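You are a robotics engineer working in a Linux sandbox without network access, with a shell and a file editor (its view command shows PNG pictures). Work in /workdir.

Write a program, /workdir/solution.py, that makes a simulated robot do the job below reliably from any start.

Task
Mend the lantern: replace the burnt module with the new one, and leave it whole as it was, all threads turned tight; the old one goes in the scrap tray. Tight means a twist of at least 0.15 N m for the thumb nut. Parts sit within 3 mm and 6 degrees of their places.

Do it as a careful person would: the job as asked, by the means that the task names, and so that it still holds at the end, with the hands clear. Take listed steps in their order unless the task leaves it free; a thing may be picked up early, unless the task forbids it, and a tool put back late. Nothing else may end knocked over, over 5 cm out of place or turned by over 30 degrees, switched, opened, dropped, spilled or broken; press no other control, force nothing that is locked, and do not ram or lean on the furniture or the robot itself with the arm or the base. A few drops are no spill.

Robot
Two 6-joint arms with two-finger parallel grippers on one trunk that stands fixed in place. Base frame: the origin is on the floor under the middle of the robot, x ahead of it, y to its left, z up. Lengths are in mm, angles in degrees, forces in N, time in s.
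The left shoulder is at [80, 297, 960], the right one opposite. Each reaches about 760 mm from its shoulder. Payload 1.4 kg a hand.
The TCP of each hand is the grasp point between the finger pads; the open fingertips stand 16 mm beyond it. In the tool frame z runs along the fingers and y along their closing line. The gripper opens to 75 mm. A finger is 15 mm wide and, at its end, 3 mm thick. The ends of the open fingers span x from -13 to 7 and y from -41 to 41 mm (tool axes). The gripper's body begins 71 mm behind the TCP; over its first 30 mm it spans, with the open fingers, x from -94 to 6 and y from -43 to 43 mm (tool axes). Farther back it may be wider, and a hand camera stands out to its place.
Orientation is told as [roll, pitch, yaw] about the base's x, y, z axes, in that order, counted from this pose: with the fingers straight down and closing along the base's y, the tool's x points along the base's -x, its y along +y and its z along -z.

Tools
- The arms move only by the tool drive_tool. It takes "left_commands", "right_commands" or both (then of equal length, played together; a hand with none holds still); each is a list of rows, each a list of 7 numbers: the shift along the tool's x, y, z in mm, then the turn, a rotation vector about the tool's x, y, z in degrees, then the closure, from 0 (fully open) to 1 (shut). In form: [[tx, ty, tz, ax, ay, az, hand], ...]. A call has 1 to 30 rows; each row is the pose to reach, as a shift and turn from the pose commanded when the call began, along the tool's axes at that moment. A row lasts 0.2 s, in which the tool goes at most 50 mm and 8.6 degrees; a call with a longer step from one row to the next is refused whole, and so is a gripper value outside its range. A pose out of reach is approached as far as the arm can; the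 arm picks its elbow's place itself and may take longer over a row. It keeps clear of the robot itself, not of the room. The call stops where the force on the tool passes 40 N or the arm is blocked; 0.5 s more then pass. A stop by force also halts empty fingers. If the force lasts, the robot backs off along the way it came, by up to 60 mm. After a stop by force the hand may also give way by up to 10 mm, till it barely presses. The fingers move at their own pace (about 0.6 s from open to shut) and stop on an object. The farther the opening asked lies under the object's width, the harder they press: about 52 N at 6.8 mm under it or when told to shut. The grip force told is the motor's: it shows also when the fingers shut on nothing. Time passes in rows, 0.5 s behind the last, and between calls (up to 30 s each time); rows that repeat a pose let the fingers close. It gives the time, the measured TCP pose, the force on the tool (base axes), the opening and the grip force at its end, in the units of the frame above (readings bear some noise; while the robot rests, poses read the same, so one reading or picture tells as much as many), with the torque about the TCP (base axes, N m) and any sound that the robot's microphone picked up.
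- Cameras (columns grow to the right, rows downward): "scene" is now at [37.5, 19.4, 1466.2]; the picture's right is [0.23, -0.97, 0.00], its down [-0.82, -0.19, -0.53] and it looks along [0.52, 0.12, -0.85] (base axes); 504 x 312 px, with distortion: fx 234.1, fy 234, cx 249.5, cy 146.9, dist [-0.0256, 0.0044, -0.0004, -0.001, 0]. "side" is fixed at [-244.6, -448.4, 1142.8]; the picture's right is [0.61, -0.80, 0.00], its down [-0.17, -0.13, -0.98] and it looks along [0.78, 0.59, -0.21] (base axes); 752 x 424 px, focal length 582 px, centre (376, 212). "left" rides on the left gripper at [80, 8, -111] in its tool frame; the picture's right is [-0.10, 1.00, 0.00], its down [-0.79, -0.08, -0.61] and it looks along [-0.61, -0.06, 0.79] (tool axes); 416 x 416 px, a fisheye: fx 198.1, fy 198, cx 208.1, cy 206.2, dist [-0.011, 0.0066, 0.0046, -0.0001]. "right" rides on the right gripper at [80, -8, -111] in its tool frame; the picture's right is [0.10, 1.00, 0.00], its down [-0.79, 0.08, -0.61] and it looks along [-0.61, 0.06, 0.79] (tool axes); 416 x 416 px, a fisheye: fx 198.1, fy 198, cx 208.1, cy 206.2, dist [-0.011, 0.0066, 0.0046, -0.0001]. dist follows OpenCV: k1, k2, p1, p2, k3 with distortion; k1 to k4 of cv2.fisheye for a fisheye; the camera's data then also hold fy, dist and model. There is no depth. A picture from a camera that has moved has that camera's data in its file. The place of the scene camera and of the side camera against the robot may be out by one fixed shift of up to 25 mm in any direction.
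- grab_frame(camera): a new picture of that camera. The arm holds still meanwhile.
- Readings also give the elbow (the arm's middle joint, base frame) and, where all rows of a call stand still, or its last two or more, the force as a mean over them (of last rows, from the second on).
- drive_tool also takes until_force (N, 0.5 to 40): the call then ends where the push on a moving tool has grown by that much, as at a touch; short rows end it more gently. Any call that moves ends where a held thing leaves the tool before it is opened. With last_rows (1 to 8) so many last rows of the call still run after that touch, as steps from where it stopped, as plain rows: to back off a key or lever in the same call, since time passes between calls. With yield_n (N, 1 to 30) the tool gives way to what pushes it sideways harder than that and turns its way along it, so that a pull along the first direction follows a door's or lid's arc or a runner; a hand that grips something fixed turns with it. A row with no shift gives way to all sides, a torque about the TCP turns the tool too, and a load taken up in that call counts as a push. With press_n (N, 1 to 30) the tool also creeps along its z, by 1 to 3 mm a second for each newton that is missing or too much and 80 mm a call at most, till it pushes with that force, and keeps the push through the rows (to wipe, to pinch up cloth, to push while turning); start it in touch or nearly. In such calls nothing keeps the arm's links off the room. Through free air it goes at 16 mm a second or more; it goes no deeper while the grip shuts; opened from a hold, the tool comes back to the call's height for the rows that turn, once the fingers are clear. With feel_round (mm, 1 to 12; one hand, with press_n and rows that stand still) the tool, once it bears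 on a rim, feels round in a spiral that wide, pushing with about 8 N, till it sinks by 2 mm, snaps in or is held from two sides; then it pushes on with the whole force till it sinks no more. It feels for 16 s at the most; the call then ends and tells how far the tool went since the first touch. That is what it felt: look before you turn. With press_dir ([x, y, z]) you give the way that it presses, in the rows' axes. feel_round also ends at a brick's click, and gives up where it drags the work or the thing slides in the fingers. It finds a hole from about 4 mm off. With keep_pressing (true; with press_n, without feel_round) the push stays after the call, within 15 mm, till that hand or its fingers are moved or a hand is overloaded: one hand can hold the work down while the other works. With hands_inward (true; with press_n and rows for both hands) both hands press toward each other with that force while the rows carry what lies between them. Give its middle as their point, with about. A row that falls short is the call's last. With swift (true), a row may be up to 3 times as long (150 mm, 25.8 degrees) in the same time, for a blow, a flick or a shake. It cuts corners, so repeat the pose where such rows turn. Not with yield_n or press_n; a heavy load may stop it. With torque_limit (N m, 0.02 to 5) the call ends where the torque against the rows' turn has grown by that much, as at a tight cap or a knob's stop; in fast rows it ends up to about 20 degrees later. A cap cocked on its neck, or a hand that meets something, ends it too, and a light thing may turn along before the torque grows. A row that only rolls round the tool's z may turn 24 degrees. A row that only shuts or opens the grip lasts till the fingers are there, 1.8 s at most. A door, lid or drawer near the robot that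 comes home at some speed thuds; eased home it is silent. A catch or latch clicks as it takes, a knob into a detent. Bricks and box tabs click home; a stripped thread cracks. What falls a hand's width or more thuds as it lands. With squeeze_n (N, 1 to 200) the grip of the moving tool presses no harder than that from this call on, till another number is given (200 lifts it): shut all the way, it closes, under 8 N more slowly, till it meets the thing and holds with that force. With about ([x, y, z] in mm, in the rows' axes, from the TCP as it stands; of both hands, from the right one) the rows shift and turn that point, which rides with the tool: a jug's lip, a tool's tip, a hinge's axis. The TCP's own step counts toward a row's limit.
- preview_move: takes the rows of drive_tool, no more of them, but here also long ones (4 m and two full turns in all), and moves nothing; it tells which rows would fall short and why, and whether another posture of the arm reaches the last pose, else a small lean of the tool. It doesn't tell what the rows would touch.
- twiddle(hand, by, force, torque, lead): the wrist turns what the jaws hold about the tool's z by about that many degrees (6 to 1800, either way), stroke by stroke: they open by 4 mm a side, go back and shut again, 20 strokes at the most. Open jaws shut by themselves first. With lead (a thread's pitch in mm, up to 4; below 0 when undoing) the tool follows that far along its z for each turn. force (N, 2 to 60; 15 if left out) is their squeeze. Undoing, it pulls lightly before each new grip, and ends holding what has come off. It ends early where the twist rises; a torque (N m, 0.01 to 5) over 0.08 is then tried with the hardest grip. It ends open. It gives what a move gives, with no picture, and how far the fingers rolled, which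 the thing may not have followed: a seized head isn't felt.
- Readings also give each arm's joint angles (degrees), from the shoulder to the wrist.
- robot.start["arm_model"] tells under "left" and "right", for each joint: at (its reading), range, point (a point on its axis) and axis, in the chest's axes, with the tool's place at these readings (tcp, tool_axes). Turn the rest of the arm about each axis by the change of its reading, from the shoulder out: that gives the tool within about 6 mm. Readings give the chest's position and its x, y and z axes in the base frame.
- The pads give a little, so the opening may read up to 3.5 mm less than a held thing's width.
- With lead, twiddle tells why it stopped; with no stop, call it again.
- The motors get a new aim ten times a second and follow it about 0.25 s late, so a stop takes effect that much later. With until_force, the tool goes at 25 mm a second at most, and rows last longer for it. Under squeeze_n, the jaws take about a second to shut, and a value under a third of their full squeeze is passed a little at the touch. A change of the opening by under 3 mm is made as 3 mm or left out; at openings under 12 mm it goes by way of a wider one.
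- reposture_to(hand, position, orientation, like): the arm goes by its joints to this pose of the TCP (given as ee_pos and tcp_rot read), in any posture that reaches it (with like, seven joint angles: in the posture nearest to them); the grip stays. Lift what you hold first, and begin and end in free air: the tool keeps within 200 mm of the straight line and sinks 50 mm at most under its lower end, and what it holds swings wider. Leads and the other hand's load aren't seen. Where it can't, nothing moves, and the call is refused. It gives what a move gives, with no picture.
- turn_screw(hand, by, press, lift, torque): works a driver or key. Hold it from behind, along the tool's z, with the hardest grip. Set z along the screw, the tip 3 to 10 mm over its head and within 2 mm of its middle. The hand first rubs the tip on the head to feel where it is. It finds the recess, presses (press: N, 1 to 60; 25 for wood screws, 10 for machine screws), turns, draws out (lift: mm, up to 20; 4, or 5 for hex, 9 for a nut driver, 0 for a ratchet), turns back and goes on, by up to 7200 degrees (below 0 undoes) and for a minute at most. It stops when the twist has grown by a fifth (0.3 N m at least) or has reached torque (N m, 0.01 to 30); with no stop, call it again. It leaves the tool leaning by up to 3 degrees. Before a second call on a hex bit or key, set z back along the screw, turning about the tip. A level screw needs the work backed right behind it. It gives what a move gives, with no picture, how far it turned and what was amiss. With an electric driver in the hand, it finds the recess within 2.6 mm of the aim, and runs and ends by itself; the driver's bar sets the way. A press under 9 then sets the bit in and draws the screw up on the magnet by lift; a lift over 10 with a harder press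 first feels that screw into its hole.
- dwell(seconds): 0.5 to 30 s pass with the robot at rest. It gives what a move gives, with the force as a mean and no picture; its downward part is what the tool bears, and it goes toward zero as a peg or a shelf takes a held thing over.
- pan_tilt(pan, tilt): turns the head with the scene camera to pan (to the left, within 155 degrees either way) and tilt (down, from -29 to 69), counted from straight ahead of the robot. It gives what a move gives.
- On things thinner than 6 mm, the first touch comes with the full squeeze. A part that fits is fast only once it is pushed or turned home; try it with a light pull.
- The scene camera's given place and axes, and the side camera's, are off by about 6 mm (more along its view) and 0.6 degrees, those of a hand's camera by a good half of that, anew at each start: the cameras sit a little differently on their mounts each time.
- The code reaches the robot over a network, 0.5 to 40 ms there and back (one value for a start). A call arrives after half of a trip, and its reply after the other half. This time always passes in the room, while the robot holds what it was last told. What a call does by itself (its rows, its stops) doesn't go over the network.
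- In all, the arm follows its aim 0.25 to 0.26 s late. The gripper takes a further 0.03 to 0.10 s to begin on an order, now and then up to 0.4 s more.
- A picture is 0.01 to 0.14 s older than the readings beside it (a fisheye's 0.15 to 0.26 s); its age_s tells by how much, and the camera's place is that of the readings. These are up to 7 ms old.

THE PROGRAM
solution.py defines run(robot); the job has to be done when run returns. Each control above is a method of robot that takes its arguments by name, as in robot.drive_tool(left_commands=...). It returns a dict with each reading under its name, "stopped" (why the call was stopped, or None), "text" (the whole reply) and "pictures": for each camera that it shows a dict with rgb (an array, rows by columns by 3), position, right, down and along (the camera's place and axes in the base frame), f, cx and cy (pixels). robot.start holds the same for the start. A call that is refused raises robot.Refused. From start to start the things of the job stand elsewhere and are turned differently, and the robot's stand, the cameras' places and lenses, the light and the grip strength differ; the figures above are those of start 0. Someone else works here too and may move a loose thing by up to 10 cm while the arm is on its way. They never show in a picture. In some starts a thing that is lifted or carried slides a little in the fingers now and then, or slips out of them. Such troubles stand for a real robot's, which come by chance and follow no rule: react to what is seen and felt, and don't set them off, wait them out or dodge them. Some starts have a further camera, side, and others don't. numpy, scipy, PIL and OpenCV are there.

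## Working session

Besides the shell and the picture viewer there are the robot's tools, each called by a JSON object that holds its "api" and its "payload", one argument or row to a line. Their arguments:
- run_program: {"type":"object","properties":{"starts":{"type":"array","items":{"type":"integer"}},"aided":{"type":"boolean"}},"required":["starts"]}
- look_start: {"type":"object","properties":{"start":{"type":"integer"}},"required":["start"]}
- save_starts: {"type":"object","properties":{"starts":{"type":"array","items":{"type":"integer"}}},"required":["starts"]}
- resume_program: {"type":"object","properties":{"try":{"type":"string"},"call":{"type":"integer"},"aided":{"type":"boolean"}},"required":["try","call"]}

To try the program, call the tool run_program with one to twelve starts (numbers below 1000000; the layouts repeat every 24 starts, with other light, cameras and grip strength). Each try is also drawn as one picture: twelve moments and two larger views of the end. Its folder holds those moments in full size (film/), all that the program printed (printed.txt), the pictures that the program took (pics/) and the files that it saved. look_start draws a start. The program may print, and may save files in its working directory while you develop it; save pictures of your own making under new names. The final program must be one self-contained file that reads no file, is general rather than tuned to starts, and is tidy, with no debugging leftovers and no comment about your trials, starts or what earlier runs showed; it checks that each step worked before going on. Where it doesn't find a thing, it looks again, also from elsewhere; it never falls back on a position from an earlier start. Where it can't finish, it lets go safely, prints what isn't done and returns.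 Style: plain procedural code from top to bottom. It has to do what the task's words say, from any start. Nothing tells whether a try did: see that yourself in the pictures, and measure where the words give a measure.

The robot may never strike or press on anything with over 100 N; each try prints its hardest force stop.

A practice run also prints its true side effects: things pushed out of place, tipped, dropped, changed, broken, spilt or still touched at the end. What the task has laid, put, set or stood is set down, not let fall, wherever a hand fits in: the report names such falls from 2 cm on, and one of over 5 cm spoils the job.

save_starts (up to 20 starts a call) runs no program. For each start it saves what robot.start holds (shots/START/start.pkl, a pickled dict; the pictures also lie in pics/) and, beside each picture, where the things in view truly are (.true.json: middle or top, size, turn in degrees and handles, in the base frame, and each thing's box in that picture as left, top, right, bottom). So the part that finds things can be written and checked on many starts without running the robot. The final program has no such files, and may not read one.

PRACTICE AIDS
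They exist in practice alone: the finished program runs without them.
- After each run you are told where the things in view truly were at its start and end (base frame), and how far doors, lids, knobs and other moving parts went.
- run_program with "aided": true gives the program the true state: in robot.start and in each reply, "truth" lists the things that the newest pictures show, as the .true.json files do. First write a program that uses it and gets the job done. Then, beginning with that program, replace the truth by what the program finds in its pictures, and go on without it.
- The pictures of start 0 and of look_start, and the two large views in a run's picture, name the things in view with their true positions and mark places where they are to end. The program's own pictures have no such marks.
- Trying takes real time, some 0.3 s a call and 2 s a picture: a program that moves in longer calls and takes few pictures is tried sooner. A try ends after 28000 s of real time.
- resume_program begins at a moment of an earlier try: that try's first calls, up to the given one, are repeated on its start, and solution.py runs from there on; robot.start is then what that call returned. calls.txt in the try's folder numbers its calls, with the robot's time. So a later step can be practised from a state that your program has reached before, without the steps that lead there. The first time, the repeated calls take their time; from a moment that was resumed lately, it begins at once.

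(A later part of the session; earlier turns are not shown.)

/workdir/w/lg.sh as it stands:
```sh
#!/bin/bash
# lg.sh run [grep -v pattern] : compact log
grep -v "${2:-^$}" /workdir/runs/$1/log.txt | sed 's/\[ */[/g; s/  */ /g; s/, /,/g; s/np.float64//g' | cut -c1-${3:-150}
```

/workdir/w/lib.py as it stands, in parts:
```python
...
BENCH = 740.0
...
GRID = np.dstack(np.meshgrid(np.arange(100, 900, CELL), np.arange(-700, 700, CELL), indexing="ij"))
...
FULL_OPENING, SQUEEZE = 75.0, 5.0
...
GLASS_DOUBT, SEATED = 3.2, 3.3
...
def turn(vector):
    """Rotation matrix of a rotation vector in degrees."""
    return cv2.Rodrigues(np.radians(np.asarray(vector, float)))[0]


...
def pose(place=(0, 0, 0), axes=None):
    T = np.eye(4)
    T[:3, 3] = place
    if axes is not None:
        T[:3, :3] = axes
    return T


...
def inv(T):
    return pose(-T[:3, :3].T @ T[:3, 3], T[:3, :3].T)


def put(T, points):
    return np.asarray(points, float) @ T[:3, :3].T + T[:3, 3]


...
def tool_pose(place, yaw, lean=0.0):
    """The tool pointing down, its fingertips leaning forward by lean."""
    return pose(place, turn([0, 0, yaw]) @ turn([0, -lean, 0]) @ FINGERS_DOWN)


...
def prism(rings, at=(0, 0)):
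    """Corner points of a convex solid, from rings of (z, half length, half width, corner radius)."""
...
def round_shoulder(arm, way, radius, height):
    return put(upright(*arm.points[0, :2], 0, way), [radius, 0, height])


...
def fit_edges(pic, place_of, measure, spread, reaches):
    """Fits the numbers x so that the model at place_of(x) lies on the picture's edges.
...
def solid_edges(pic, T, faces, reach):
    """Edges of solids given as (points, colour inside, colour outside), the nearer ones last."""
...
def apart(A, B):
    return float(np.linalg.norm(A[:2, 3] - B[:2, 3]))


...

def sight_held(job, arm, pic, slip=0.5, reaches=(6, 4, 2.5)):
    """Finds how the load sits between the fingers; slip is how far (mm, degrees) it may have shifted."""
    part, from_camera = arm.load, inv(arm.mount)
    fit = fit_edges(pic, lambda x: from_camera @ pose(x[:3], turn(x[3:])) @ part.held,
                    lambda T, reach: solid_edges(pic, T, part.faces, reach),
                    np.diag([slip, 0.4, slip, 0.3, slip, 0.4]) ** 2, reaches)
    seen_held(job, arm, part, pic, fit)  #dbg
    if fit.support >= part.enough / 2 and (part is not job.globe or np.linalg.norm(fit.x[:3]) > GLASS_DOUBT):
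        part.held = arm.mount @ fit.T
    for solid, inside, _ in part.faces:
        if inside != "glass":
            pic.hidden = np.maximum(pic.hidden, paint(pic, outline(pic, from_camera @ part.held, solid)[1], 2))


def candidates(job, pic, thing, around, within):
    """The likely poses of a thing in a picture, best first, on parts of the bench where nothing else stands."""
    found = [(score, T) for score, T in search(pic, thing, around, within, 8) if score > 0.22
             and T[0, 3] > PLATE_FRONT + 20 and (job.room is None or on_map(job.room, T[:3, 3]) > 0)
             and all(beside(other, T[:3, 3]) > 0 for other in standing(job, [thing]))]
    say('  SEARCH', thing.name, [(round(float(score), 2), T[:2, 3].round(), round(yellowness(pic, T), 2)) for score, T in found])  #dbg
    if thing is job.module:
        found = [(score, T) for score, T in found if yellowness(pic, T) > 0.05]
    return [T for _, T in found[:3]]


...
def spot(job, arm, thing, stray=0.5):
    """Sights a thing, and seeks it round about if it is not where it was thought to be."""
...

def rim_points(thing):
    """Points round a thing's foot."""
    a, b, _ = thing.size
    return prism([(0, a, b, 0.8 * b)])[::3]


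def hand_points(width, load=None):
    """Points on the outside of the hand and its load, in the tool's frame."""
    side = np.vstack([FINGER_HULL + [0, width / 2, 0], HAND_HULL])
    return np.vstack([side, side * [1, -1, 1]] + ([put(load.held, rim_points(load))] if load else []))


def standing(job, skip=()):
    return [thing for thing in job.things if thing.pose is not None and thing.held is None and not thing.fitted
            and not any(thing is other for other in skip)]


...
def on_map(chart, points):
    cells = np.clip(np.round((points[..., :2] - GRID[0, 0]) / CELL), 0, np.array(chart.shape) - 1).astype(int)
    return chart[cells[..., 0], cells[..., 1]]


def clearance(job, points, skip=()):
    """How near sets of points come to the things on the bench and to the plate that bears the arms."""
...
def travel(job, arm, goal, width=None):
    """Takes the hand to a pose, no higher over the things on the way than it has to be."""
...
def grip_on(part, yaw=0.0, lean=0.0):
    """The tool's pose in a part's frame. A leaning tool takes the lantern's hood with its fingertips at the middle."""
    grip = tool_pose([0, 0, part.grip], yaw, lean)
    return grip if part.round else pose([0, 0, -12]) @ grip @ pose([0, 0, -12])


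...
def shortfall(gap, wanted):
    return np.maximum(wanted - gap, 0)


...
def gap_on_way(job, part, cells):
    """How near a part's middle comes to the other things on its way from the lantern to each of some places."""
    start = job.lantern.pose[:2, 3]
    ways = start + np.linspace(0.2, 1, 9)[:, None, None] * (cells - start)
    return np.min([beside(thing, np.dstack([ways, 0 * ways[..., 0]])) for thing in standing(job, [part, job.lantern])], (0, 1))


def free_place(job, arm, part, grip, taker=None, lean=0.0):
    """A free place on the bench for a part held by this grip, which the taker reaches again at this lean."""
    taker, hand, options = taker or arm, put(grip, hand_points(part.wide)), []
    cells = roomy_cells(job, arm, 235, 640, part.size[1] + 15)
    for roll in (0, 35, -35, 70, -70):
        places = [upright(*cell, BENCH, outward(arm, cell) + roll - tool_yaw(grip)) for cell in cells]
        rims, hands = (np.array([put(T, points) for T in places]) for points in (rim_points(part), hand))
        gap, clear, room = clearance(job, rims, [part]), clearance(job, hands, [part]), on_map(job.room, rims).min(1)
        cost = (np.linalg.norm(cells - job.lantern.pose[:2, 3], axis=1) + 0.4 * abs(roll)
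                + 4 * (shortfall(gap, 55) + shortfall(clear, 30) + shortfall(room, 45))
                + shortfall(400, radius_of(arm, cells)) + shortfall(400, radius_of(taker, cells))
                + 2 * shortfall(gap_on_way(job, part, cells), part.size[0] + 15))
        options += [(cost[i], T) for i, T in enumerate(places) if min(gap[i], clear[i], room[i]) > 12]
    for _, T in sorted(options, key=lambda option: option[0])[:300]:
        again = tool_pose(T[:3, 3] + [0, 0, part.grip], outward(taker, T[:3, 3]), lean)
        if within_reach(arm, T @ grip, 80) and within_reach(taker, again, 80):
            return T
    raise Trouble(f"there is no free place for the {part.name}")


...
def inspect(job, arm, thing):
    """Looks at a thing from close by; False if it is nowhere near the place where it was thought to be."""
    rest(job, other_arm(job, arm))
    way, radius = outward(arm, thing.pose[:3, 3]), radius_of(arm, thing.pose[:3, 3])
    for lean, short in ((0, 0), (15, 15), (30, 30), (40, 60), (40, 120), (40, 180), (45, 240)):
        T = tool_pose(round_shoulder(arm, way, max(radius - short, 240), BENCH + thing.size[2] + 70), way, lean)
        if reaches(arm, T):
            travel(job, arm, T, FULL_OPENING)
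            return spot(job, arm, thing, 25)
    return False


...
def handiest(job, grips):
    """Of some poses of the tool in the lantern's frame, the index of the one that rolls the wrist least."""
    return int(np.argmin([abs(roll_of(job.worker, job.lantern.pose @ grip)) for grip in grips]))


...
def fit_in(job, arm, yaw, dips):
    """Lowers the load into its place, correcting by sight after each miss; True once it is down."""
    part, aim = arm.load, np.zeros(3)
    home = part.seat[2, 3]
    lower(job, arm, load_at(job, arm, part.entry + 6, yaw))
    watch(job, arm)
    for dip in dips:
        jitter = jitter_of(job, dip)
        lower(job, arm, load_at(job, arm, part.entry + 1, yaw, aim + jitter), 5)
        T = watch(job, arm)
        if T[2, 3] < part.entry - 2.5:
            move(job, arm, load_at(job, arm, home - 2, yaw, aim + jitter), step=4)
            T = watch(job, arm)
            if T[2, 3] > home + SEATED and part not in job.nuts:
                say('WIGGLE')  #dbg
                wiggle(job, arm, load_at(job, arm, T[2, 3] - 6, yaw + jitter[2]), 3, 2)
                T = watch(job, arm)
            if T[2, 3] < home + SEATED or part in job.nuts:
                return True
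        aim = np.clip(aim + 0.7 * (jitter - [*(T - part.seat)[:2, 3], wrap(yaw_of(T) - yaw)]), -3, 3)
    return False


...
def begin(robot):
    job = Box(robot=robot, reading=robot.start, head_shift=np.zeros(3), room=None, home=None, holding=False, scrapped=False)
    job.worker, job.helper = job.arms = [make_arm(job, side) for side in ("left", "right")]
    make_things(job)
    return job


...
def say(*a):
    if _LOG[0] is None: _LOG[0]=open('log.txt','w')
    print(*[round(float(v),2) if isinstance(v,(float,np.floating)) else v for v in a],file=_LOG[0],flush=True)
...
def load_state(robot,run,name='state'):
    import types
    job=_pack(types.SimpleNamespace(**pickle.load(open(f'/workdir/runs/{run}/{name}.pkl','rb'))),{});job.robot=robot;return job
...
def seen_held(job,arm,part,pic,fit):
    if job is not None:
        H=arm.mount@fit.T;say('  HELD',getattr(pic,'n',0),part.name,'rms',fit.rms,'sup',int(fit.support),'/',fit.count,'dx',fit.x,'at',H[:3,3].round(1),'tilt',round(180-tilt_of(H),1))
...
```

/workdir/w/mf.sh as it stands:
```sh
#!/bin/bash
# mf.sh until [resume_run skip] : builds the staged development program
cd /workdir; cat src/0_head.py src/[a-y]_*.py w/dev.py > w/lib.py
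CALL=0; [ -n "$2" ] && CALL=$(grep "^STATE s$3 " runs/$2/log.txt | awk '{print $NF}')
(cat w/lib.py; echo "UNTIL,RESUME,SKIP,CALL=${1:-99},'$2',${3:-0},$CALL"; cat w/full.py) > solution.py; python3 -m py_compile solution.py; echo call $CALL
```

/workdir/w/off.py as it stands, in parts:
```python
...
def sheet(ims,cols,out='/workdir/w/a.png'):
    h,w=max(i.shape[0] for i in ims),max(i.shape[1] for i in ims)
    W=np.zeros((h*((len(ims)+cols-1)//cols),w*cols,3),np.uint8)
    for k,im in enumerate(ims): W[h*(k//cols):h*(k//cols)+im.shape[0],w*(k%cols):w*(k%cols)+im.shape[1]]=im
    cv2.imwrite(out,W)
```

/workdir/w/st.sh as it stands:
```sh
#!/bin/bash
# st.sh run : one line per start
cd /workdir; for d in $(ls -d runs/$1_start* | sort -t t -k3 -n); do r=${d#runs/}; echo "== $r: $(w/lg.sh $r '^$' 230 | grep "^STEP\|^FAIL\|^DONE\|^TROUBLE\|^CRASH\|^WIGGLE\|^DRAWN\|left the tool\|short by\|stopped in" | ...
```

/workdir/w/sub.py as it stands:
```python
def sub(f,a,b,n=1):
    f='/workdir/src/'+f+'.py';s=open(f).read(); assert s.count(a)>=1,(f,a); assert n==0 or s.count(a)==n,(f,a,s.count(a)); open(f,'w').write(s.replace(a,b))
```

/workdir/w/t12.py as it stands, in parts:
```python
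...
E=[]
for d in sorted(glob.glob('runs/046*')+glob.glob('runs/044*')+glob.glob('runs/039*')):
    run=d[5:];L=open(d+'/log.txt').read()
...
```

```bash
cd /workdir; w/st.sh 047 | sed "s/\[('[a-z_]*',[0-9]*),/[/g; s/TROUBLE Trouble//g" | cut -c1-700; cat w/tw.sh; w/tw.sh 047_start71 | cut -c1-250 | tail -22
```

```text
== 047_start40: 1:51 2:33 3:112 4:101 5:21 6:20 7:22 8:46 9:70 10:25 11:28 12:w28 13:95 14:100 15:136 16:130 17:<DONE 1053.9 []> 
== 047_start45: 1:41 2:35 3:113 4:100 5:21 6:20 7:19 8:47 9:28 10:23 11:26 12:26 13:103 14:97 15:109 16:131 17:<DONE 994.8 []> 
== 047_start47: 1:35 2:35 3:106 4:105 5:20 6:22 7:27 8:23 9:27 10:25 11:31 12:<277 ["right hand out of reach,approached as far as the arm can: row 6 (row> w74 13:103 14:97 15:110 16:134 17:<DONE 1013.5 []> 
== 047_start65: 1:45 2:35 3:113 4:102 5:19 6:21 7:22 8:52 9:33 10:27 11:28 12:w28 13:97 14:<('a thumb nut is not on its rod') [('turn_nut',1393),('feels_nut',1386)]> <('the thumb nut was not found') [('locate',1023)]> <487 ['stops so far: 1,the hardest at 40 N','stopped in row 7 (left hand): > <('the arm was stopped on its way') [('inspect',1003),('travel',822)]> <('the thumb nut was not found') [('locate',1023)]> <FAIL 902.5 ['the thumb nut is not in its place','a thumb nut is not tight','the lantern is not back where it stood']> 
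== 047_start66: 1:28 2:34 3:114 4:100 5:22 6:23 7:21 8:23 9:41 10:29 11:27 12:33 13:97 14:95 15:120 16:135 17:<DONE 975.5 []> 
== 047_start70: 1:30 2:28 3:138 4:100 5:21 6:19 7:18 8:20 9:25 10:24 11:25 12:w28 13:111 14:94 15:121 16:121 17:<DONE 957.0 []> 
== 047_start71: 1:33 2:35 3:105 4:104 5:23 6:ddddd20 7:23 8:24 9:26 10:27 11:ddd29 12:30 13:102 14:96 15:103 16:126 17:<DONE 945.6 []> 
== 047_start89: 1:46 2:38 3:115 4:101 5:18 6:24 7:21 8:51 9:34 10:27 11:27 12:w28 13:95 14:96 15:108 16:131 17:<DONE 999.7 []> 
== 047_start90: 1:30 2:34 3:113 4:99 5:22 6:23 7:20 8:22 9:40 10:26 11:27 12:ww44 13:95 14:94 15:106 16:131 17:<DONE 960.8 []> 
== 047_start94: 1:32 2:29 3:115 4:100 5:21 6:22 7:19 8:21 9:25 10:25 11:25 12:26 13:98 14:97 15:133 16:133 17:<DONE 957.9 []> 
#!/bin/bash
/workdir/w/lg.sh $1 '^$' 250 | sed -n '/STEP .* tighten/,$p' | awk '/^TW/{printf "%d ",$2*100} /REL/{sub(/hood.*nuts/,"");gsub(/\.0/,"");print} /STEP|FAIL|DONE/{print}'
STEP 15 tighten ['thumb nut'] t 684.1
3 3 1 6  REL base [339,-56] -72 0  [([325,-12],-123,856),([353,-101],-6,856)]
4 10 10 15 12 12 12  REL base [339,-57] -72 0  [([325,-12],-123,856),([353,-101],-72,856)]
14 14 16 12 16 16 15 16 14 15 18 18 20 20 21 22 18 16 23  REL base [339,-57] -73 0  [([325,-12],-122,856),([353,-102],-144,856)]
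3 23 30 23 26 23 28 24 28 26 28 30 30 41  REL base [339,-57] -73 0  [([325,-12],-123,856),([353,-102],166,855)]
STEP 16 tighten ['thumb nut'] t 787.1
13 10 10 15 10 14  REL base [361,-51] 112 0  [([379,-94],-179,856),([344,-7],166,856)]
13 9 14 17 18 20 14 20 14 16 15 17 17 19 16 20  REL base [361,-51] 112 0  [([379,-95],108,856),([344,-8],166,855)]
17 24 24 22 24 37 23 30 28 28 30 30 28 33 31 35 32 36 39  REL base [361,-52] 112 0  [([378,-95],35,856),([343,-8],165,855)]
2 28 34 28 60  REL base [361,-52] 112 0  [([378,-95],21,856),([344,-8],165,855)]
STEP 17 put_back [] t 913.4
DONE 945.6 []
```

```bash
cd /workdir; w/lg.sh 047_start65 'DROOP' 300 | sed -n '/^STEP 14/,/^TROUBLE/p' | sed 's/dq.*dW/dW/; s/\] \[[-0-9.,]*\] o / o /' | cut -c1-170 | sed -n '12,62p'
```

```text
 . 376 t 643.2 22 l [384.6 302.9 905.6] 106.5 F [3.9,0.9,0.4 o 21.8 29.6 
 HELD 377 thumb nut rms 0.15 sup 19 / 42 dx [-0.04 -0.06 0.18 0.01 -0.05 -0. ] at [0.1 0.1 20.1] tilt 0.1
 SEE 377 lantern rms 0.29 sup 152 / 326 dW [-0.12 0.25 0.13] -> [377.7 255.4] 80.9
 PART in L [48.23 0.81 144.95] yaw -14.24 tilt [-0.41 0. ]
 NOW mb nut 386,304,891 83 t0 f884; mb nut 372,209,864 113 t0 f856;
 . 378 t 644.2 2 l [383.2 301.7 905. ] 106.5 F [-1.8,0.0,-1.2 o 21.8 29.1 
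 HELD 379 thumb nut rms 0.14 sup 19 / 42 dx [-0.06 -0.01 0.08 0. -0.04 -0. ] at [0.1 0.1 20.2] tilt 0.2
 SEE 379 lantern rms 0.3 sup 148 / 324 dW [0.6 0.06 -0.13] -> [377.8 256. ] 80.7
 PART in L [45.79 1.8 145.19] yaw -14.22 tilt [0.22 -0.19]
 NOW mb nut 385,301,892 83 t1 f884; mb nut 372,209,864 113 t0 f856;
 . 380 t 646.2 7 l [387. 302.5 894.9] 106.4 F [-1.2,-0.7,1.0 o 21.8 29.1 
 HELD 381 thumb nut rms 0.15 sup 18 / 42 dx [-0.01 -0.02 0. 0. -0. 0. ] at [0.1 0. 20.2] tilt 0.2
 SEE 381 lantern rms 0.29 sup 151 / 340 dW [-0.22 -0.13 0.25] -> [377.8 255.7] 81.0
 PART in L [47.81 -1.61 134.85] yaw -14.45 tilt [-0.21 0.02]
 NOW mb nut 388,303,881 83 t1 f873; mb nut 372,209,864 113 t0 f856;
 . 382 t 648.6 9 l [385.8 302.3 886.5] 106.7 F [0.2,0.0,4.1 o 21.4 27.6 
 HELD 383 thumb nut rms 1.52 sup 1 / 42 dx [0.39 0.06 0.26 -0.01 0.08 -0. ] at [0.5 0.1 20.5] tilt 0.1
 SEE 383 lantern rms 0.32 sup 152 / 353 dW [0.16 -0.11 0. ] -> [378. 255.9] 81.0
 PART in L [46.85 -0.58 126.42] yaw -14.21 tilt [0.1 -0.04]
 NOW mb nut 387,302,869 84 t0 f862; mb nut 372,209,864 113 t0 f856;
 . 384 t 651.1 9 l [382.7 304.1 887. ] 106.5 F [0.5,0.5,4.0 o 21.4 27.3 
 HELD 385 thumb nut rms 1.47 sup 1 / 42 dx [0.4 0.04 0.26 -0. 0.08 -0. ] at [0.5 0.1 20.5] tilt 0.1
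 SEE 385 lantern rms 0.26 sup 154 / 354 dW [0.78 1.09 1.08] -> [377. 256.8] 82.1
 PART in L [46.5 -0.37 126.65] yaw -15.59 tilt [-0.06 -0.56]
 NOW mb nut 383,304,869 85 t1 f862; mb nut 371,211,864 115 t0 f856;
 . 386 t 653.5 9 l [385.7 303.9 892.9] 108.9 F [0.2,0.5,7.4 o 21.4 27.6 
 HELD 387 thumb nut rms 1.44 sup 1 / 42 dx [0.45 -0.08 0.29 0.01 0.09 -0. ] at [0.5 -0. 20.5] tilt 0.1
 SEE 387 lantern rms 0.31 sup 148 / 341 dW [0.14 0.25 0.4 ] -> [376.8 257. ] 82.5
 PART in L [47.4 -2.61 132.56] yaw -13.39 tilt [0.27 0.22]
 NOW mb nut 386,305,876 87 t0 f868; mb nut 371,211,864 115 t0 f856;
 . 388 t 655.9 9 l [382.9 303.9 886.6] 108.3 F [1.6,-0.3,4.1 o 21.4 28.1 
 HELD 389 thumb nut rms 1.5 sup 1 / 42 dx [0.42 0.09 0.27 -0.01 0.08 -0. ] at [0.5 0.1 20.5] tilt 0.1
 SEE 389 lantern rms 0.33 sup 149 / 353 dW [0.35 0.44 0.24] -> [376.4 257.4] 82.7
 PART in L [46.68 -0.68 126.08] yaw -14.23 tilt [0.17 0.03]
 NOW mb nut 383,305,869 86 t0 f862; mb nut 372,212,864 115 t0 f856;
 . 390 t 657.1 3 l [376.7 303.1 891. ] 108.2 F [1.5,-0.3,-7.4 o 21.4 28.2 
 . 391 t 658.2 3 l [375.3 303.4 894.2] 108.2 F [2.6,0.3,-7.1 o 21.4 28.7 
 HELD 392 thumb nut rms 0.23 sup 16 / 42 dx [1.52 0.04 1.7 -0.01 0.46 0. ] at [1.7 0.1 21.9] tilt 0.4
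 SEE 392 lantern rms 0.69 sup 87 / 348 dW [0.45 0.67 4.24] -> [375.8 257.9] 87.0
 PART in L [44.17 -1.88 129.54] yaw -18.67 tilt [0.28 -1.31]
 NOW mb nut 376,306,876 86 t4 f867; mb nut 371,213,865 119 t4 f856;
 . 393 t 660.2 7 l [373.8 314.5 893.2] 112.8 F [-2.7,1.3,0.2 o 21.4 28.2 
 HELD 394 thumb nut rms 0.22 sup 18 / 42 dx [0.02 -0. 0.04 -0. 0.01 0. ] at [1.8 0.1 21.9] tilt 0.4
 SEE 394 lantern rms 0.61 sup 80 / 345 dW [4.94 -4.04 1.96] -> [380.1 262.6] 88.9
 PART in L [44.61 0.23 132.2 ] yaw -16.72 tilt [-0.83 -0.61]
 NOW mb nut 368,319,878 91 t5 f869; mb nut 371,226,865 124 t5 f856;
 . 395 t 662.6 9 l [382.2 308.1 887. ] 114.5 F [0.5,-1.1,2.6 o 21.4 28.0 
 HELD 396 thumb nut rms 0.25 sup 18 / 42 dx [-0.02 -0.04 0.02 0. 0. -0. ] at [1.7 0. 22. ] tilt 0.4
 SEE 396 lantern rms 0.61 sup 71 / 344 dW [4.55 -2.41 -0.55] -> [382.6 267.2] 88.4
 PART in L [33.03 -1.44 124.76] yaw -13.78 tilt [1.23 -0.12]
 NOW mb nut 371,315,871 94 t4 f862; mb nut 368,236,864 120 t0 f856;
```

```bash
cd /workdir; cat > w/sl.py <<'E'
import re,sys,glob,numpy as np
for d in sorted(sum((glob.glob(f'runs/{r}_start*') for r in sys.argv[1:]),[])):
    out=[];last={}
    for l in open(d+'/log.txt'):
        m=re.match(r'\s+HELD (\d+) (.*) rms (\S+) sup (\d+) / (\d+) dx \[(.*?)\] at \[(.*?)\] tilt (\S+)',l)
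        if not m: continue
        n,name,rms,sup=m[1],m[2],float(m[3]),int(m[4]);dx=np.array(m[6].split(),float)
        if np.linalg.norm(dx[:3])>2.2 or (rms>.75 and name!='globe'): out.append('%s:%s(%d,%s)'%(n,name[-6:],sup,dx[[0,2,4]].round(1)))
    print(d[5:],*out)
E
python3 w/sl.py 046 047 | cut -c1-400
```

```text
046_start38 161:globe(48,[ 2.  -1.2  0.5])
046_start39 163:globe(35,[ 1.8 -3.4 -2.3]) 315:hood(64,[ 0.4  3.6 -3.4])
046_start40
046_start41
046_start42
046_start43
046_start44 196:module(41,[-2.2  0.4  0.6]) 265:globe(37,[ 1.4 -2.1  1.1])
046_start45 84:mb nut(20,[2.5 0.5 0.2])
046_start46 191:module(23,[ 1.8 -6.4  1.2]) 432:hood(104,[ 0.5 -2.4  2.4])
046_start47 228:lector(23,[-1.7  1.5  2.1])
046_start57 168:globe(45,[ 1.8 -1.9 -1.1])
046_start61 164:globe(56,[ 2.6 -4.6 -2.2]) 272:globe(54,[ 1.2 -3.2 -1.3]) 274:globe(48,[-2.3  4.  -0.9])
047_start40
047_start45
047_start47 194:module(0,[3.2 1.1 1. ])
047_start65 383:mb nut(1,[0.4 0.3 0.1]) 385:mb nut(1,[0.4 0.3 0.1]) 387:mb nut(1,[0.4 0.3 0.1]) 389:mb nut(1,[0.4 0.3 0.1]) 392:mb nut(16,[1.5 1.7 0.5])
047_start66 300:hood(80,[ 1.1  3.2 -1.4])
047_start70 191:globe(36,[ 1.5 -1.7 -2.2]) 286:globe(40,[ 1.  -2.3 -0.7])
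047_start71
047_start89
047_start90
047_start94 165:globe(38,[ 1.8 -2.6 -2. ])
```

```bash
cd /workdir; for s in 47 94 40; do w/tw.sh 047_start$s | sed 's/REL base.* 0  *\[/ /; s/(\[[-0-9,]*\],/(/g' | cut -c1-150; done; w/lg.sh 047_start71 '^$' 250 | sed -n '/STEP 13/,/STEP 15/p' | grep REL | sed 's/.*nuts//; s/(\[[-0-9.,]*\],/(/g; s/\.0//g' | tr '\n' ' '
```

```text
STEP 15 tighten ['thumb nut'] t 736.4
1 5 11 9 12   (-107,856),(175,856)]
0 12 7 13 13 18 13 16 14 16 10 16 18   (-107,856),(109,856)]
10 14 20 22 18 19 18 26 13 21 22 23 20 20 26 22 25 24 27   (-108,856),(37,856)]
5 31 30 28 26 30 33 40 28 36 32 35 66   (-108,856),(-7,856)]
STEP 16 tighten ['thumb nut'] t 847.0
13 13 8 13 11 13 9 11   (-162,856),(-7,855)]
11 16 14 12 20 13 18 15 21 14 16 21 21 19 17 16 17 18 21   (124,856),(-6,855)]
15 10 17 19 25 24 23 22 23 20 23 27 24 28 23 24   (64,856),(-6,855)]
22 28 28 32 31 32 30 45   (36,856),(-6,855)]
STEP 17 put_back [] t 981.0
DONE 1013.5 []
STEP 15 tighten ['thumb nut'] t 662.5
3 9 3 11   (178,856),(173,856)]
12 12 14 13 12 12 14 15 14 14 15 18 12 14 17 16 19 19 20   (105,856),(173,856)]
14 20 24 20 21 21 22 25 25 24 32 27 27 27 28 28 35 31 28   (34,856),(173,856)]
26 36 33 31 38 36 33 36 39 43   (-3,855),(172,856)]
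STEP 16 tighten ['thumb nut'] t 796.1
8 14 10 15 16 16 12 13 14   (-3,856),(115,856)]
5 14 18 13 15 15 16 17 16 19 17 18 19 19 19 16   (-3,856),(45,856)]
20 22 21 21 20 22 20 22 23 24 16 20 26 24 28 26 24 25 25   (-3,856),(-28,856)]
22 25 38 31 50   (-3,855),(-43,856)]
STEP 17 put_back [] t 929.6
DONE 957.9 []
STEP 15 tighten ['thumb nut'] t 759.9
3 5 3 6   (-157,856),(-119,856)]
5 7 10 15 13 14 13 13 13 18   (134,856),(-118,856)]
15 17 17 13 17 17 18 17 20 22 21 23 18 21 17 23 21 22 23   (61,856),(-119,856)]
22 15 6 30 28 32 28 34 28 36 31 31 31 39 36 39   (4,855),(-118,856)]
28 39 38 33 43   (-10,855),(-118,856)]
STEP 16 tighten ['thumb nut'] t 896.0
15 12 18 16 10 14 16 20 16   (-11,855),(-178,856)]
18 21 16 16 16 16 27 16 22 16 22 24 22 22 23 20 22 22 24   (-11,855),(109,856)]
14 10 26 27 23 28 26 27 28 27 28 30 24 27 26 30   (-10,855),(46,856)]
27 30 28 30 33 47   (-10,855),(25,856)]
STEP 17 put_back [] t 1026.3
DONE 1053.9 []
 [(145,861)]  [(-70,861)]  [(78,860)]  [(-123,860)]  [(23,859)]  [(172,858)]  [(-35,858)]  [(111,857)]  [(-100,857)]  [(54,856)]  [(-33,861),(53,856)]  [(116,861),(53,856)]  [(-98,860),(54,856)]  [(49,860),(53,856)]  [(-154,859),(53,856)]  [(-9,858),(53,856)]  [(144,858),(53,856)]  [(-58,857),(54,856)]  [(89,857),(54,856)]  [(-123,856),(53,856)] 
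```

```bash
cd /workdir; w/lg.sh 047_start65 'DROOP' 400 | grep -B8 -A2 "hardest at" | sed 's/dq.*dW/dW/; s/array//g' | cut -c1-330 | head -14;  w/lg.sh 047_start47 'DROOP' 400 | grep -B8 -A6 "out of reach" | sed 's/dq.*dW/dW/; s/array//g' | cut -c1-290 | head -16; w/lg.sh 047_start71 | grep -B2 -A1 DRAWN | head -12
```

```text
 SEE 481 thumb nut rms 0.78 sup 4 / 34 dW [0.41 -1.97 -3.3 ] -> [428.1 -172.3] -3.3
TROUBLE Trouble('the thumb nut was not found') [('seek_dropped',1590),('locate',1023)]
 NOW n base 369,283,804 -92 t0 f740; module 369,283,812 89 t0 f792; lector 370,283,811 -91 t0 f803; globe 369,283,818 -91 t0 f786; n hood 369,282,860 -91 t0 f844; mb nut 357,305,863 -17 t0 f856; mb nut 367,236,864 121 t0 f856; module 619,-47,764 125 t0 f744; p tray 618,-51,753 149 t0 f740;
 . 482 t 812.9 3 r [558.7 -317.8 825.3] -2.2 F [-5.4,0.6,-0.8] [0.02,-0.05,0.03] o 74.9 0.1 
 . 483 t 814.7 6 r [557.5 -317.2 907.8] -2.1 F [-5.4,-0.6,-0.6] [0.02,-0.07,-0.01] o 74.9 0.1 
 . 484 t 818.0 14 r [213.7 -484. 1019.3] -49.8 F [3.3,-2.3,2.8] [-0.01,0.03,-0.07] o 74.9 0.1 
 . 485 t 820.5 10 l [375.7 271.3 943.9] -5.1 F [-3.4,0.8,-1.0] [-0.04,0.04,-0.02] o 75.1 0.0 
 SEARCH lantern []
 . 487 t 824.3 9 l [376.1 273.7 885.3] -4.8 F [-0.6,0.5,1.1] [-0.06,0.01,-0.04] o 75.1 0.1 ['stops so far: 1,the hardest at 40 N','stopped in row 7 (left hand): the force on the tool passed its limit at 40 N (the readings are from after the stop); the commanded pose is now the measured one']
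TROUBLE Trouble('the arm was stopped on its way') [('seek_dropped',1589),('inspect',1003),('travel',822)]
 NOW n base 369,283,804 -92 t0 f740; module 369,283,812 89 t0 f792; lector 370,283,811 -91 t0 f803; globe 369,283,818 -91 t0 f786; n hood 369,282,860 -91 t0 f844; mb nut 357,306,863 -17 t0 f856; mb nut 367,236,864 121 t0 f856; module 619,-47,764 125 t0 f744; p tray 618,-51,753 149 t0 f740;
 . 488 t 825.4 3 l [376.1 273.7 885.3] -4.8 F [-0.6,0.5,0.7] [-0.04,-0.02,0.02] o 75.1 0.1 ['stops so far: 1,the hardest at 40 N']
 . 489 t 826.5 3 l [374.3 273.3 909.3] -4.9 F [-0.3,0.1,-2.1] [-0.02,-0.02,-0.02] o 75.1 0.1 ['stops so far: 1,the hardest at 40 N']
 . 490 t 827.5 2 l [374.5 272.5 945.4] -5.1 F [-0.1,-0.6,-1.5] [0.02,-0.04,0.01] o 75.1 0.0 ['stops so far: 1,the hardest at 40 N']
 SEE 272 lantern rms 0.29 sup 93 / 154 dW [0. -0.12 0.46] -> [351.3 -68.1] 122.7
 NOW n base 348,-63,804 -58 t0 f740; module 348,-63,812 -59 t0 f792; lector 348,-64,811 -56 t0 f803; globe 348,-63,818 -57 t0 f786; n hood 255,-141,771 -70 t0 f755; mb nut 457,-139,747 2 t0 f740; mb nut 256,-145,747 103 t0 f740; module 410,-264,764 -172 t0 f744; p tray 404,-262,753 90 t0 f
STATE s11 after call 272
STEP 12 refit ['hood'] t 461.5
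 . 273 t 464.1 10 r [246.2 -149.3 821.4] 109.5 F [0.2,-0.6,0.8] [-0.03,0.02,-0.02] o 75.0 0.1 
 SEE 274 hood rms 0.3 sup 114 / 121 dW [-5.2 4.47 1.04] -> [245.1 -156.8] 110.6
 . 275 t 466.1 7 r [246.4 -156.1 795.6] 110.4 F [-0.2,0.5,1.0] [-0.05,-0.03,0.0] o 75.0 0.0 
 SEE 276 hood rms 0.28 sup 124 / 128 dW [1.02 -0.96 -0.27] -> [245.6 -155.5] 110.3
 . 277 t 467.9 8 r [246.6 -154.5 769.2] 109.8 F [-0.6,0.2,1.4] [-0.02,-0.01,0.01] o 75.0 0.0 ["right hand out of reach,approached as far as the arm can: row 6 (row 6: the arm would meet the robot's body; short by 4.0 mm and 1.0 degrees)"]
 . 278 t 468.6 0 r [246.4 -154.6 769.3] 109.9 F [0.2,-0.5,0.1] [-0.03,-0.01,0.01] o 75.0 0.1 
 SEE 279 hood rms 0.28 sup 138 / 144 dW [1.76 -2.16 -0.31] -> [247. -153.1] 110.0
 . 280 t 470.1 3 r [248. -152.6 767.6] 109.6 F [0.6,0.6,-1.1] [0.01,0.02,0.01] o 57.0 45.6 
 . 281 t 471.6 5 r [248.2 -153.3 780.6] 109.6 F [0.6,0.5,-1.9] [0.01,-0.04,-0.01] o 57.0 45.7 
 . 282 t 472.5 2 r [247.9 -153.6 783.1] 109.6 F [-0.9,-0.3,-3.0] [-0.01,-0.04,-0.05] o 57.0 45.9 
 HELD 283 hood rms 0.2 sup 90 / 144 dx [-0.23 0.19 -0.86 -0.1 1.63 0.08] at [0.4 0.2 26.7] tilt 1.4
 . 163 t 313.5 8 r [348.7 -66.8 938. ] 116.0 F [-0.5,-0.1,-2.5] [-0.02,-0.05,0.07] o 55.9 31.0 
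 HELD 164 globe rms 0.37 sup 31 / 160 dx [0.65 -0.18 1.35 0.22 1.7 -0. ] at [1.9 -0.4 55. ] tilt 1.8
DRAWN IN [-10.42 -5.94 -0. ] [449.7 -77.87 938.62]
DRAWN IN [-15.78 -8.66 -0. ] [460.02 -80.47 938.62]
DRAWN IN [-15.78 -8.66 0. ] [460.02 -80.47 938.62]
DRAWN IN [-15.78 -8.66 -0. ] [460.02 -80.47 938.62]
DRAWN IN [-5.26 -2.89 -0. ] [460.02 -80.47 919.91]
 . 165 t 318.6 21 r [459. -79.3 808.1] 63.9 F [0.0,1.2,0.6] [0.03,0.04,-0.02] o 55.8 31.1 
--
 . 262 t 439.7 3 r [451.2 -84.9 811.1] 64.1 F [1.2,-0.2,-1.7] [0.0,0.01,0.04] o 55.8 30.6 
 HELD 263 globe rms 0.16 sup 43 / 163 dx [0.12 -0.25 0.21 -0.07 -0.82 0.01] at [-3.2 -0.2 51.6] tilt 1.4
DRAWN IN [-15.77 -8.68 -0. ] [451.19 -84.91 936.11]
```

```bash
cd /workdir; cat > w/map.py <<'E'
import sys;sys.path.insert(0,'/workdir/w')
from off import *
import lib
ims=[]
for run in sys.argv[2:]:
    job=load_state(None,run,'s'+sys.argv[1])
    im=np.zeros(job.room.shape+(3,),np.uint8);im[job.room>0]=(60,110,60);im[job.room>45]=(80,150,80);im[(job.clutter>99)]=(60,60,140)
    im=cv2.resize(im,None,fx=2,fy=2,interpolation=0)
    px=lambda P:((np.atleast_2d(P)[:,:2]-GRID[0,0])/2)[:,::-1].round().astype(np.int32)
    for t in standing(job): cv2.polylines(im,[px(put(t.pose,rim_points(t)))],True,(255,255,255))
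    for r in (235,465): cv2.circle(im,tuple(px(job.worker.points[0])[0].tolist()),r//2,(0,255,255))
    im=np.ascontiguousarray(im[::-1,::-1][40:]);cv2.putText(im,run,(3,14),0,.5,(0,255,255));ims.append(im)
sheet(ims,2)
E
python3 w/map.py 7 047_start47 047_start71 047_start65 047_start40
```

```text
(no output)
```

View /workdir/w/a.png

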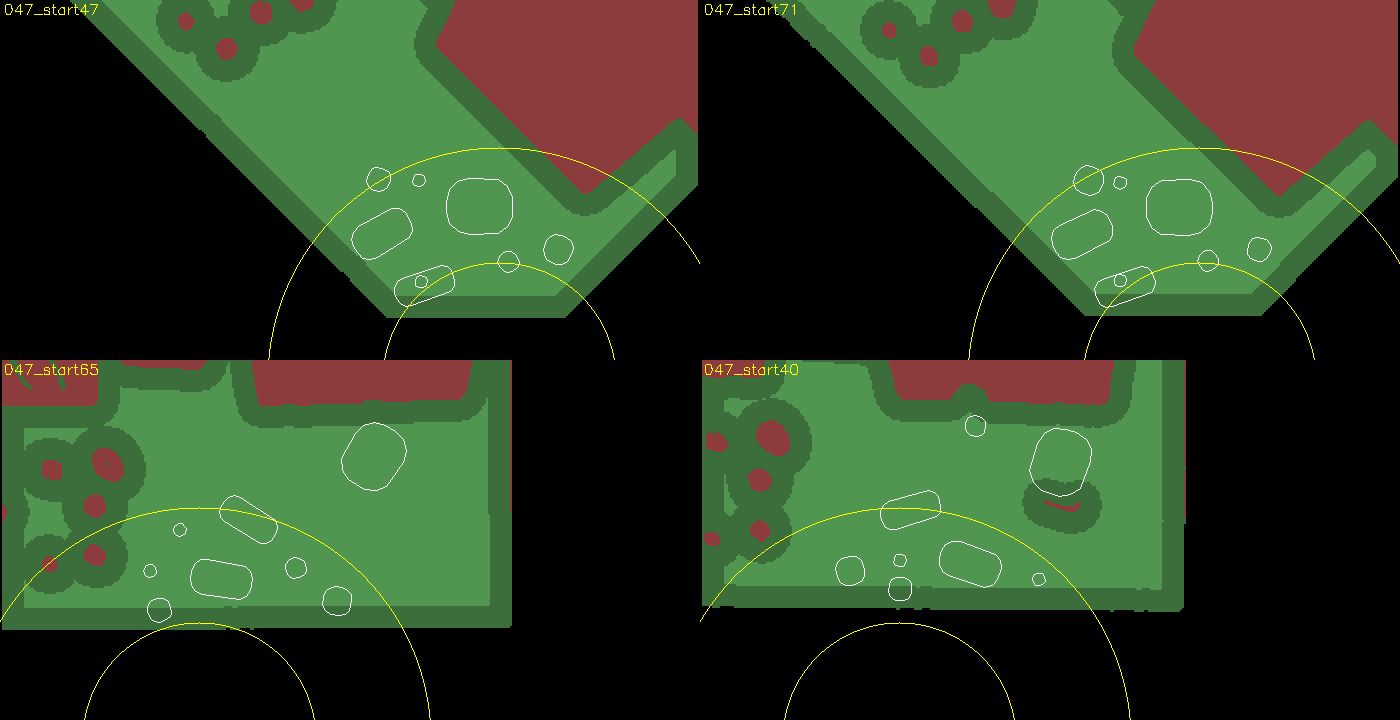

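```bash
cd /workdir/w; cat > ed.py <<'E'
from sub import sub
sub('e_plan','''def rim_points(thing):
    """Points round a thing's foot."""
    a, b, _ = thing.size
    return prism([(0, a, b, 0.8 * b)])[::3]
''','''def foot_points(thing):
    """Points round a thing's foot and along its middle."""
    a, b, _ = thing.size
    along = [(x, y, 0) for x in np.linspace(b - a, a - b, 3) for y in (-b, 0, b)]
    return np.vstack([prism([(0, a, b, 0.8 * b)])[::3], along])
''')
sub('e_plan','rim_points(','foot_points(',0)
sub('e_plan','''        rims, hands = (''','''        feet, hands = (''')
sub('e_plan','''clearance(job, rims, [part]), clearance(job, hands, [part]), on_map(job.room, rims).min(1)''','''clearance(job, feet, [part]), clearance(job, hands, [part]), on_map(job.room, feet).min(1)''')
sub('d_see','''for other in standing(job, [thing]))]''','''or other.lost for other in standing(job, [thing]))]''')
sub('e_plan','''        T = tool_pose(round_shoulder(arm, way, max(radius - short, 240), BENCH + thing.size[2] + 70), way, lean)
        if reaches(arm, T):
            travel(job, arm, T, FULL_OPENING)
            return spot(job, arm, thing, 25)
''','''        for height in (thing.size[2] + 70, 205):
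            T = tool_pose(round_shoulder(arm, way, max(radius - short, 240), BENCH + height), way, lean)
            if reaches(arm, T) and clearance(job, put(T, hand_points(FULL_OPENING))) > 10:
                travel(job, arm, T, FULL_OPENING)
                return spot(job, arm, thing, 25)
''')
sub('h_main','''head_shift=np.zeros(3), room=None, home=None,''','''head_shift=np.zeros(3), room=np.ones(GRID.shape[:2]),
              clutter=np.zeros(GRID.shape[:2]), home=None,''')
sub('d_see','(job.room is None or on_map(job.room, T[:3, 3]) > 0)','on_map(job.room, T[:3, 3]) > 0')
sub('d_see','''def sight_held(job, arm, pic, slip=0.5, reaches=(6, 4, 2.5)):
    """Finds how the load sits between the fingers; slip is how far (mm, degrees) it may have shifted."""
    part, from_camera = arm.load, inv(arm.mount)
    fit = fit_edges(pic, lambda x: from_camera @ pose(x[:3], turn(x[3:])) @ part.held,
                    lambda T, reach: solid_edges(pic, T, part.faces, reach),
                    np.diag([slip, 0.4, slip, 0.3, slip, 0.4]) ** 2, reaches)
    seen_held(job, arm, part, pic, fit)  #dbg
''','''def sight_held(job, arm, pic, slip):
    """Finds how the load sits between the fingers; slip is how far (mm, degrees) it is likely to have shifted."""
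    part, from_camera = arm.load, inv(arm.mount)
    fit, slid = (fit_edges(pic, lambda x: from_camera @ pose(x[:3], turn(x[3:])) @ part.held,
                           lambda T, reach: solid_edges(pic, T, part.faces, reach),
                           np.diag([shift, 0.4, shift, 0.3, min(shift, 2), 0.4]) ** 2, reaches)
                 for shift, reaches in ((slip, (6, 4, 2.5)), (4, (11, 7, 4, 2.5))))
    if slid.support > 1.4 * fit.support + 6:
        say('SLID', part.name, fit.support, slid.support, slid.x)  #dbg
        fit = slid
    seen_held(job, arm, part, pic, fit)  #dbg
''')
sub('f_handle','''            if T[2, 3] < home + SEATED or part in job.nuts:''','''            if apart(T, part.seat) < 4 if part in job.nuts else T[2, 3] < home + SEATED:''')
E
python3 ed.py; cd ..; w/mf.sh 99; sed -i 's/rim_points/foot_points/' w/map.py; cat > w/t13.py <<'E'
import sys;sys.path.insert(0,'/workdir/w')
from off import *
import glob,lib
lib.say=lambda *a:None
ims=[]
for d in sorted(glob.glob('runs/046*')+glob.glob('runs/047*')+glob.glob('runs/044*')):
    run=d[5:];job=load_state(None,run,'s2');arm=job.worker;out=[]
    for p in (*job.nuts,job.hood,job.globe,job.reflector):
        gs=[grip_on(p,y) for y in (0,180)];g=gs[handiest(job,gs)]
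        p.fitted=False
        try: T=free_place(job,arm,p,g)
        except Trouble: out.append('NONE');continue
        P=put(T,foot_points(p));out.append('%d/%d/%d/%d'%(clearance(job,P,[p]),clearance(job,put(T@g,hand_points(p.wide)),[p]),on_map(job.room,P).min(),gap_on_way(job,p,T[None,:2,3])[0]));p.pose=T
    print(run,*out)
E
python3 w/t13.py
```

```text
call 0
044_start26 62/30/160/174 57/31/196/65 54/32/20/91 48/21/60/75 63/50/157/25
044_start33 61/30/156/175 58/29/76/65 60/38/44/114 58/36/170/74 63/51/124/26
044_start40 64/31/88/226 68/37/52/157 49/27/160/77 61/50/52/1 25/24/16/43
044_start47 74/27/68/107 44/29/196/57 55/22/47/9 23/32/92/48 27/19/19/50
046_start38 63/30/93/128 70/39/56/156 56/39/78/25 21/13/139/50 45/34/124/65
046_start39 59/28/168/137 58/28/88/64 59/40/58/152 58/35/148/74 57/29/111/86
046_start40 64/31/88/202 70/38/52/156 53/32/160/70 61/42/52/0 36/12/20/60
046_start41 62/30/88/160 58/33/116/65 52/28/172/116 49/34/48/15 45/17/16/68
046_start42 59/30/132/159 57/29/142/64 56/39/44/96 31/20/84/60 43/28/88/83
046_start43 64/33/112/148 72/41/52/92 51/24/135/93 58/46/39/32 49/27/100/41
046_start44 60/29/92/84 69/30/109/146 55/26/55/76 34/24/150/63 59/28/64/18
046_start45 69/30/88/152 60/24/84/80 49/19/49/122 57/26/136/81 53/27/93/90
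046_start46 76/31/132/95 74/30/76/88 54/32/83/38 46/14/46/77 57/25/44/33
046_start47 74/27/68/107 44/28/196/57 55/22/47/8 23/32/92/48 27/20/19/50
046_start57 61/30/160/176 58/29/80/65 60/38/48/108 58/36/170/74 63/51/128/27
046_start61 66/35/95/154 61/33/145/69 61/33/68/116 48/34/80/28 43/15/108/66
047_start40 65/32/88/207 68/37/52/157 53/34/160/70 61/42/52/0 36/13/16/60
047_start45 71/30/91/153 61/28/84/100 48/19/50/124 53/24/138/78 50/27/93/90
047_start47 73/27/68/107 44/28/196/56 57/34/42/3 22/32/92/48 27/20/19/50
047_start65 62/30/79/163 61/31/122/72 52/30/172/113 57/36/32/27 48/28/40/35
047_start66 58/32/135/161 57/29/144/64 54/28/40/95 55/33/76/86 49/30/72/22
047_start70 73/31/136/95 75/32/76/90 55/32/83/39 40/28/60/38 47/14/47/76
047_start71 73/27/64/105 44/29/182/56 42/32/44/1 21/32/88/48 27/19/19/50
047_start89 61/32/87/165 60/30/127/72 51/29/176/112 38/33/16/60 65/34/36/29
047_start90 59/33/133/162 57/29/140/64 53/28/44/97 58/35/82/75 49/30/68/22
047_start94 75/34/132/98 73/32/72/90 56/32/83/38 40/29/56/38 43/12/43/75
```

```bash
cd /workdir/w; cat > ed.py <<'E'
from sub import sub
sub('e_plan','''4 * (shortfall(gap, 55) + shortfall(clear, 30) + shortfall(room, 45))''','''4 * shortfall(gap, 50) + 8 * shortfall(clear, 30) + 6 * shortfall(room, 45)''')
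sub('e_plan','''+ 2 * shortfall(gap_on_way(job, part, cells), part.size[0] + 15))''','''+ part.size[0] / 30 * shortfall(gap_on_way(job, part, cells), part.size[0] + 15))''')
E
python3 ed.py; cd ..; w/mf.sh 99; python3 w/t13.py | awk '{print $1,$4,$5,$6}' | paste - -
```

```text
call 0
044_start26 24/24/48/75 49/34/44/84 47/32/174/29	044_start33 49/29/161/87 47/27/40/125 47/34/124/25
044_start40 49/27/160/77 61/50/52/1 50/37/117/11	044_start47 38/31/61/9 21/29/92/44 24/17/50/48
046_start38 56/39/78/25 21/13/139/50 45/34/124/65	046_start39 59/40/58/154 57/32/52/33 57/29/111/86
046_start40 53/32/160/70 61/42/52/0 37/37/96/19	046_start41 52/28/172/116 49/34/48/15 53/33/37/12
046_start42 54/32/64/78 42/37/109/54 43/28/88/83	046_start43 40/36/123/93 48/37/59/20 46/30/157/21
046_start44 57/34/77/63 34/24/150/63 55/33/56/-2	046_start45 54/38/88/94 48/32/51/74 54/30/116/76
046_start46 54/32/83/38 38/27/60/36 51/14/51/77	046_start47 42/32/53/1 20/29/92/43 24/18/50/48
046_start57 50/29/158/87 48/27/44/125 47/34/128/25	046_start61 50/38/76/93 48/34/80/28 46/28/68/30
047_start40 53/34/160/70 61/42/52/0 37/37/96/18	047_start45 48/19/50/124 54/43/140/73 50/27/93/90
047_start47 41/33/53/3 20/29/92/43 24/17/50/48	047_start65 52/30/172/113 47/32/48/15 48/28/40/35
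047_start66 63/32/60/71 55/33/76/86 49/30/72/22	047_start70 55/32/83/39 40/28/60/38 47/14/47/76
047_start71 42/32/44/1 14/32/88/40 24/16/50/48	047_start89 51/29/176/112 48/32/48/18 49/33/40/34
047_start90 53/28/44/97 54/40/76/87 49/30/68/22	047_start94 56/32/83/38 40/29/56/38 48/39/60/10
```

```bash
cd /workdir; sed -i 's/\\|^DRAWN\\|/\\|^DRAWN\\|^SLID\\|/; s/else if(\$1=="DRAWN") printf "d";/else if($1=="DRAWN") printf "d"; else if($1=="SLID") printf "[slid %s]",$2;/' w/st.sh; sync
```

```text
(no output)
```

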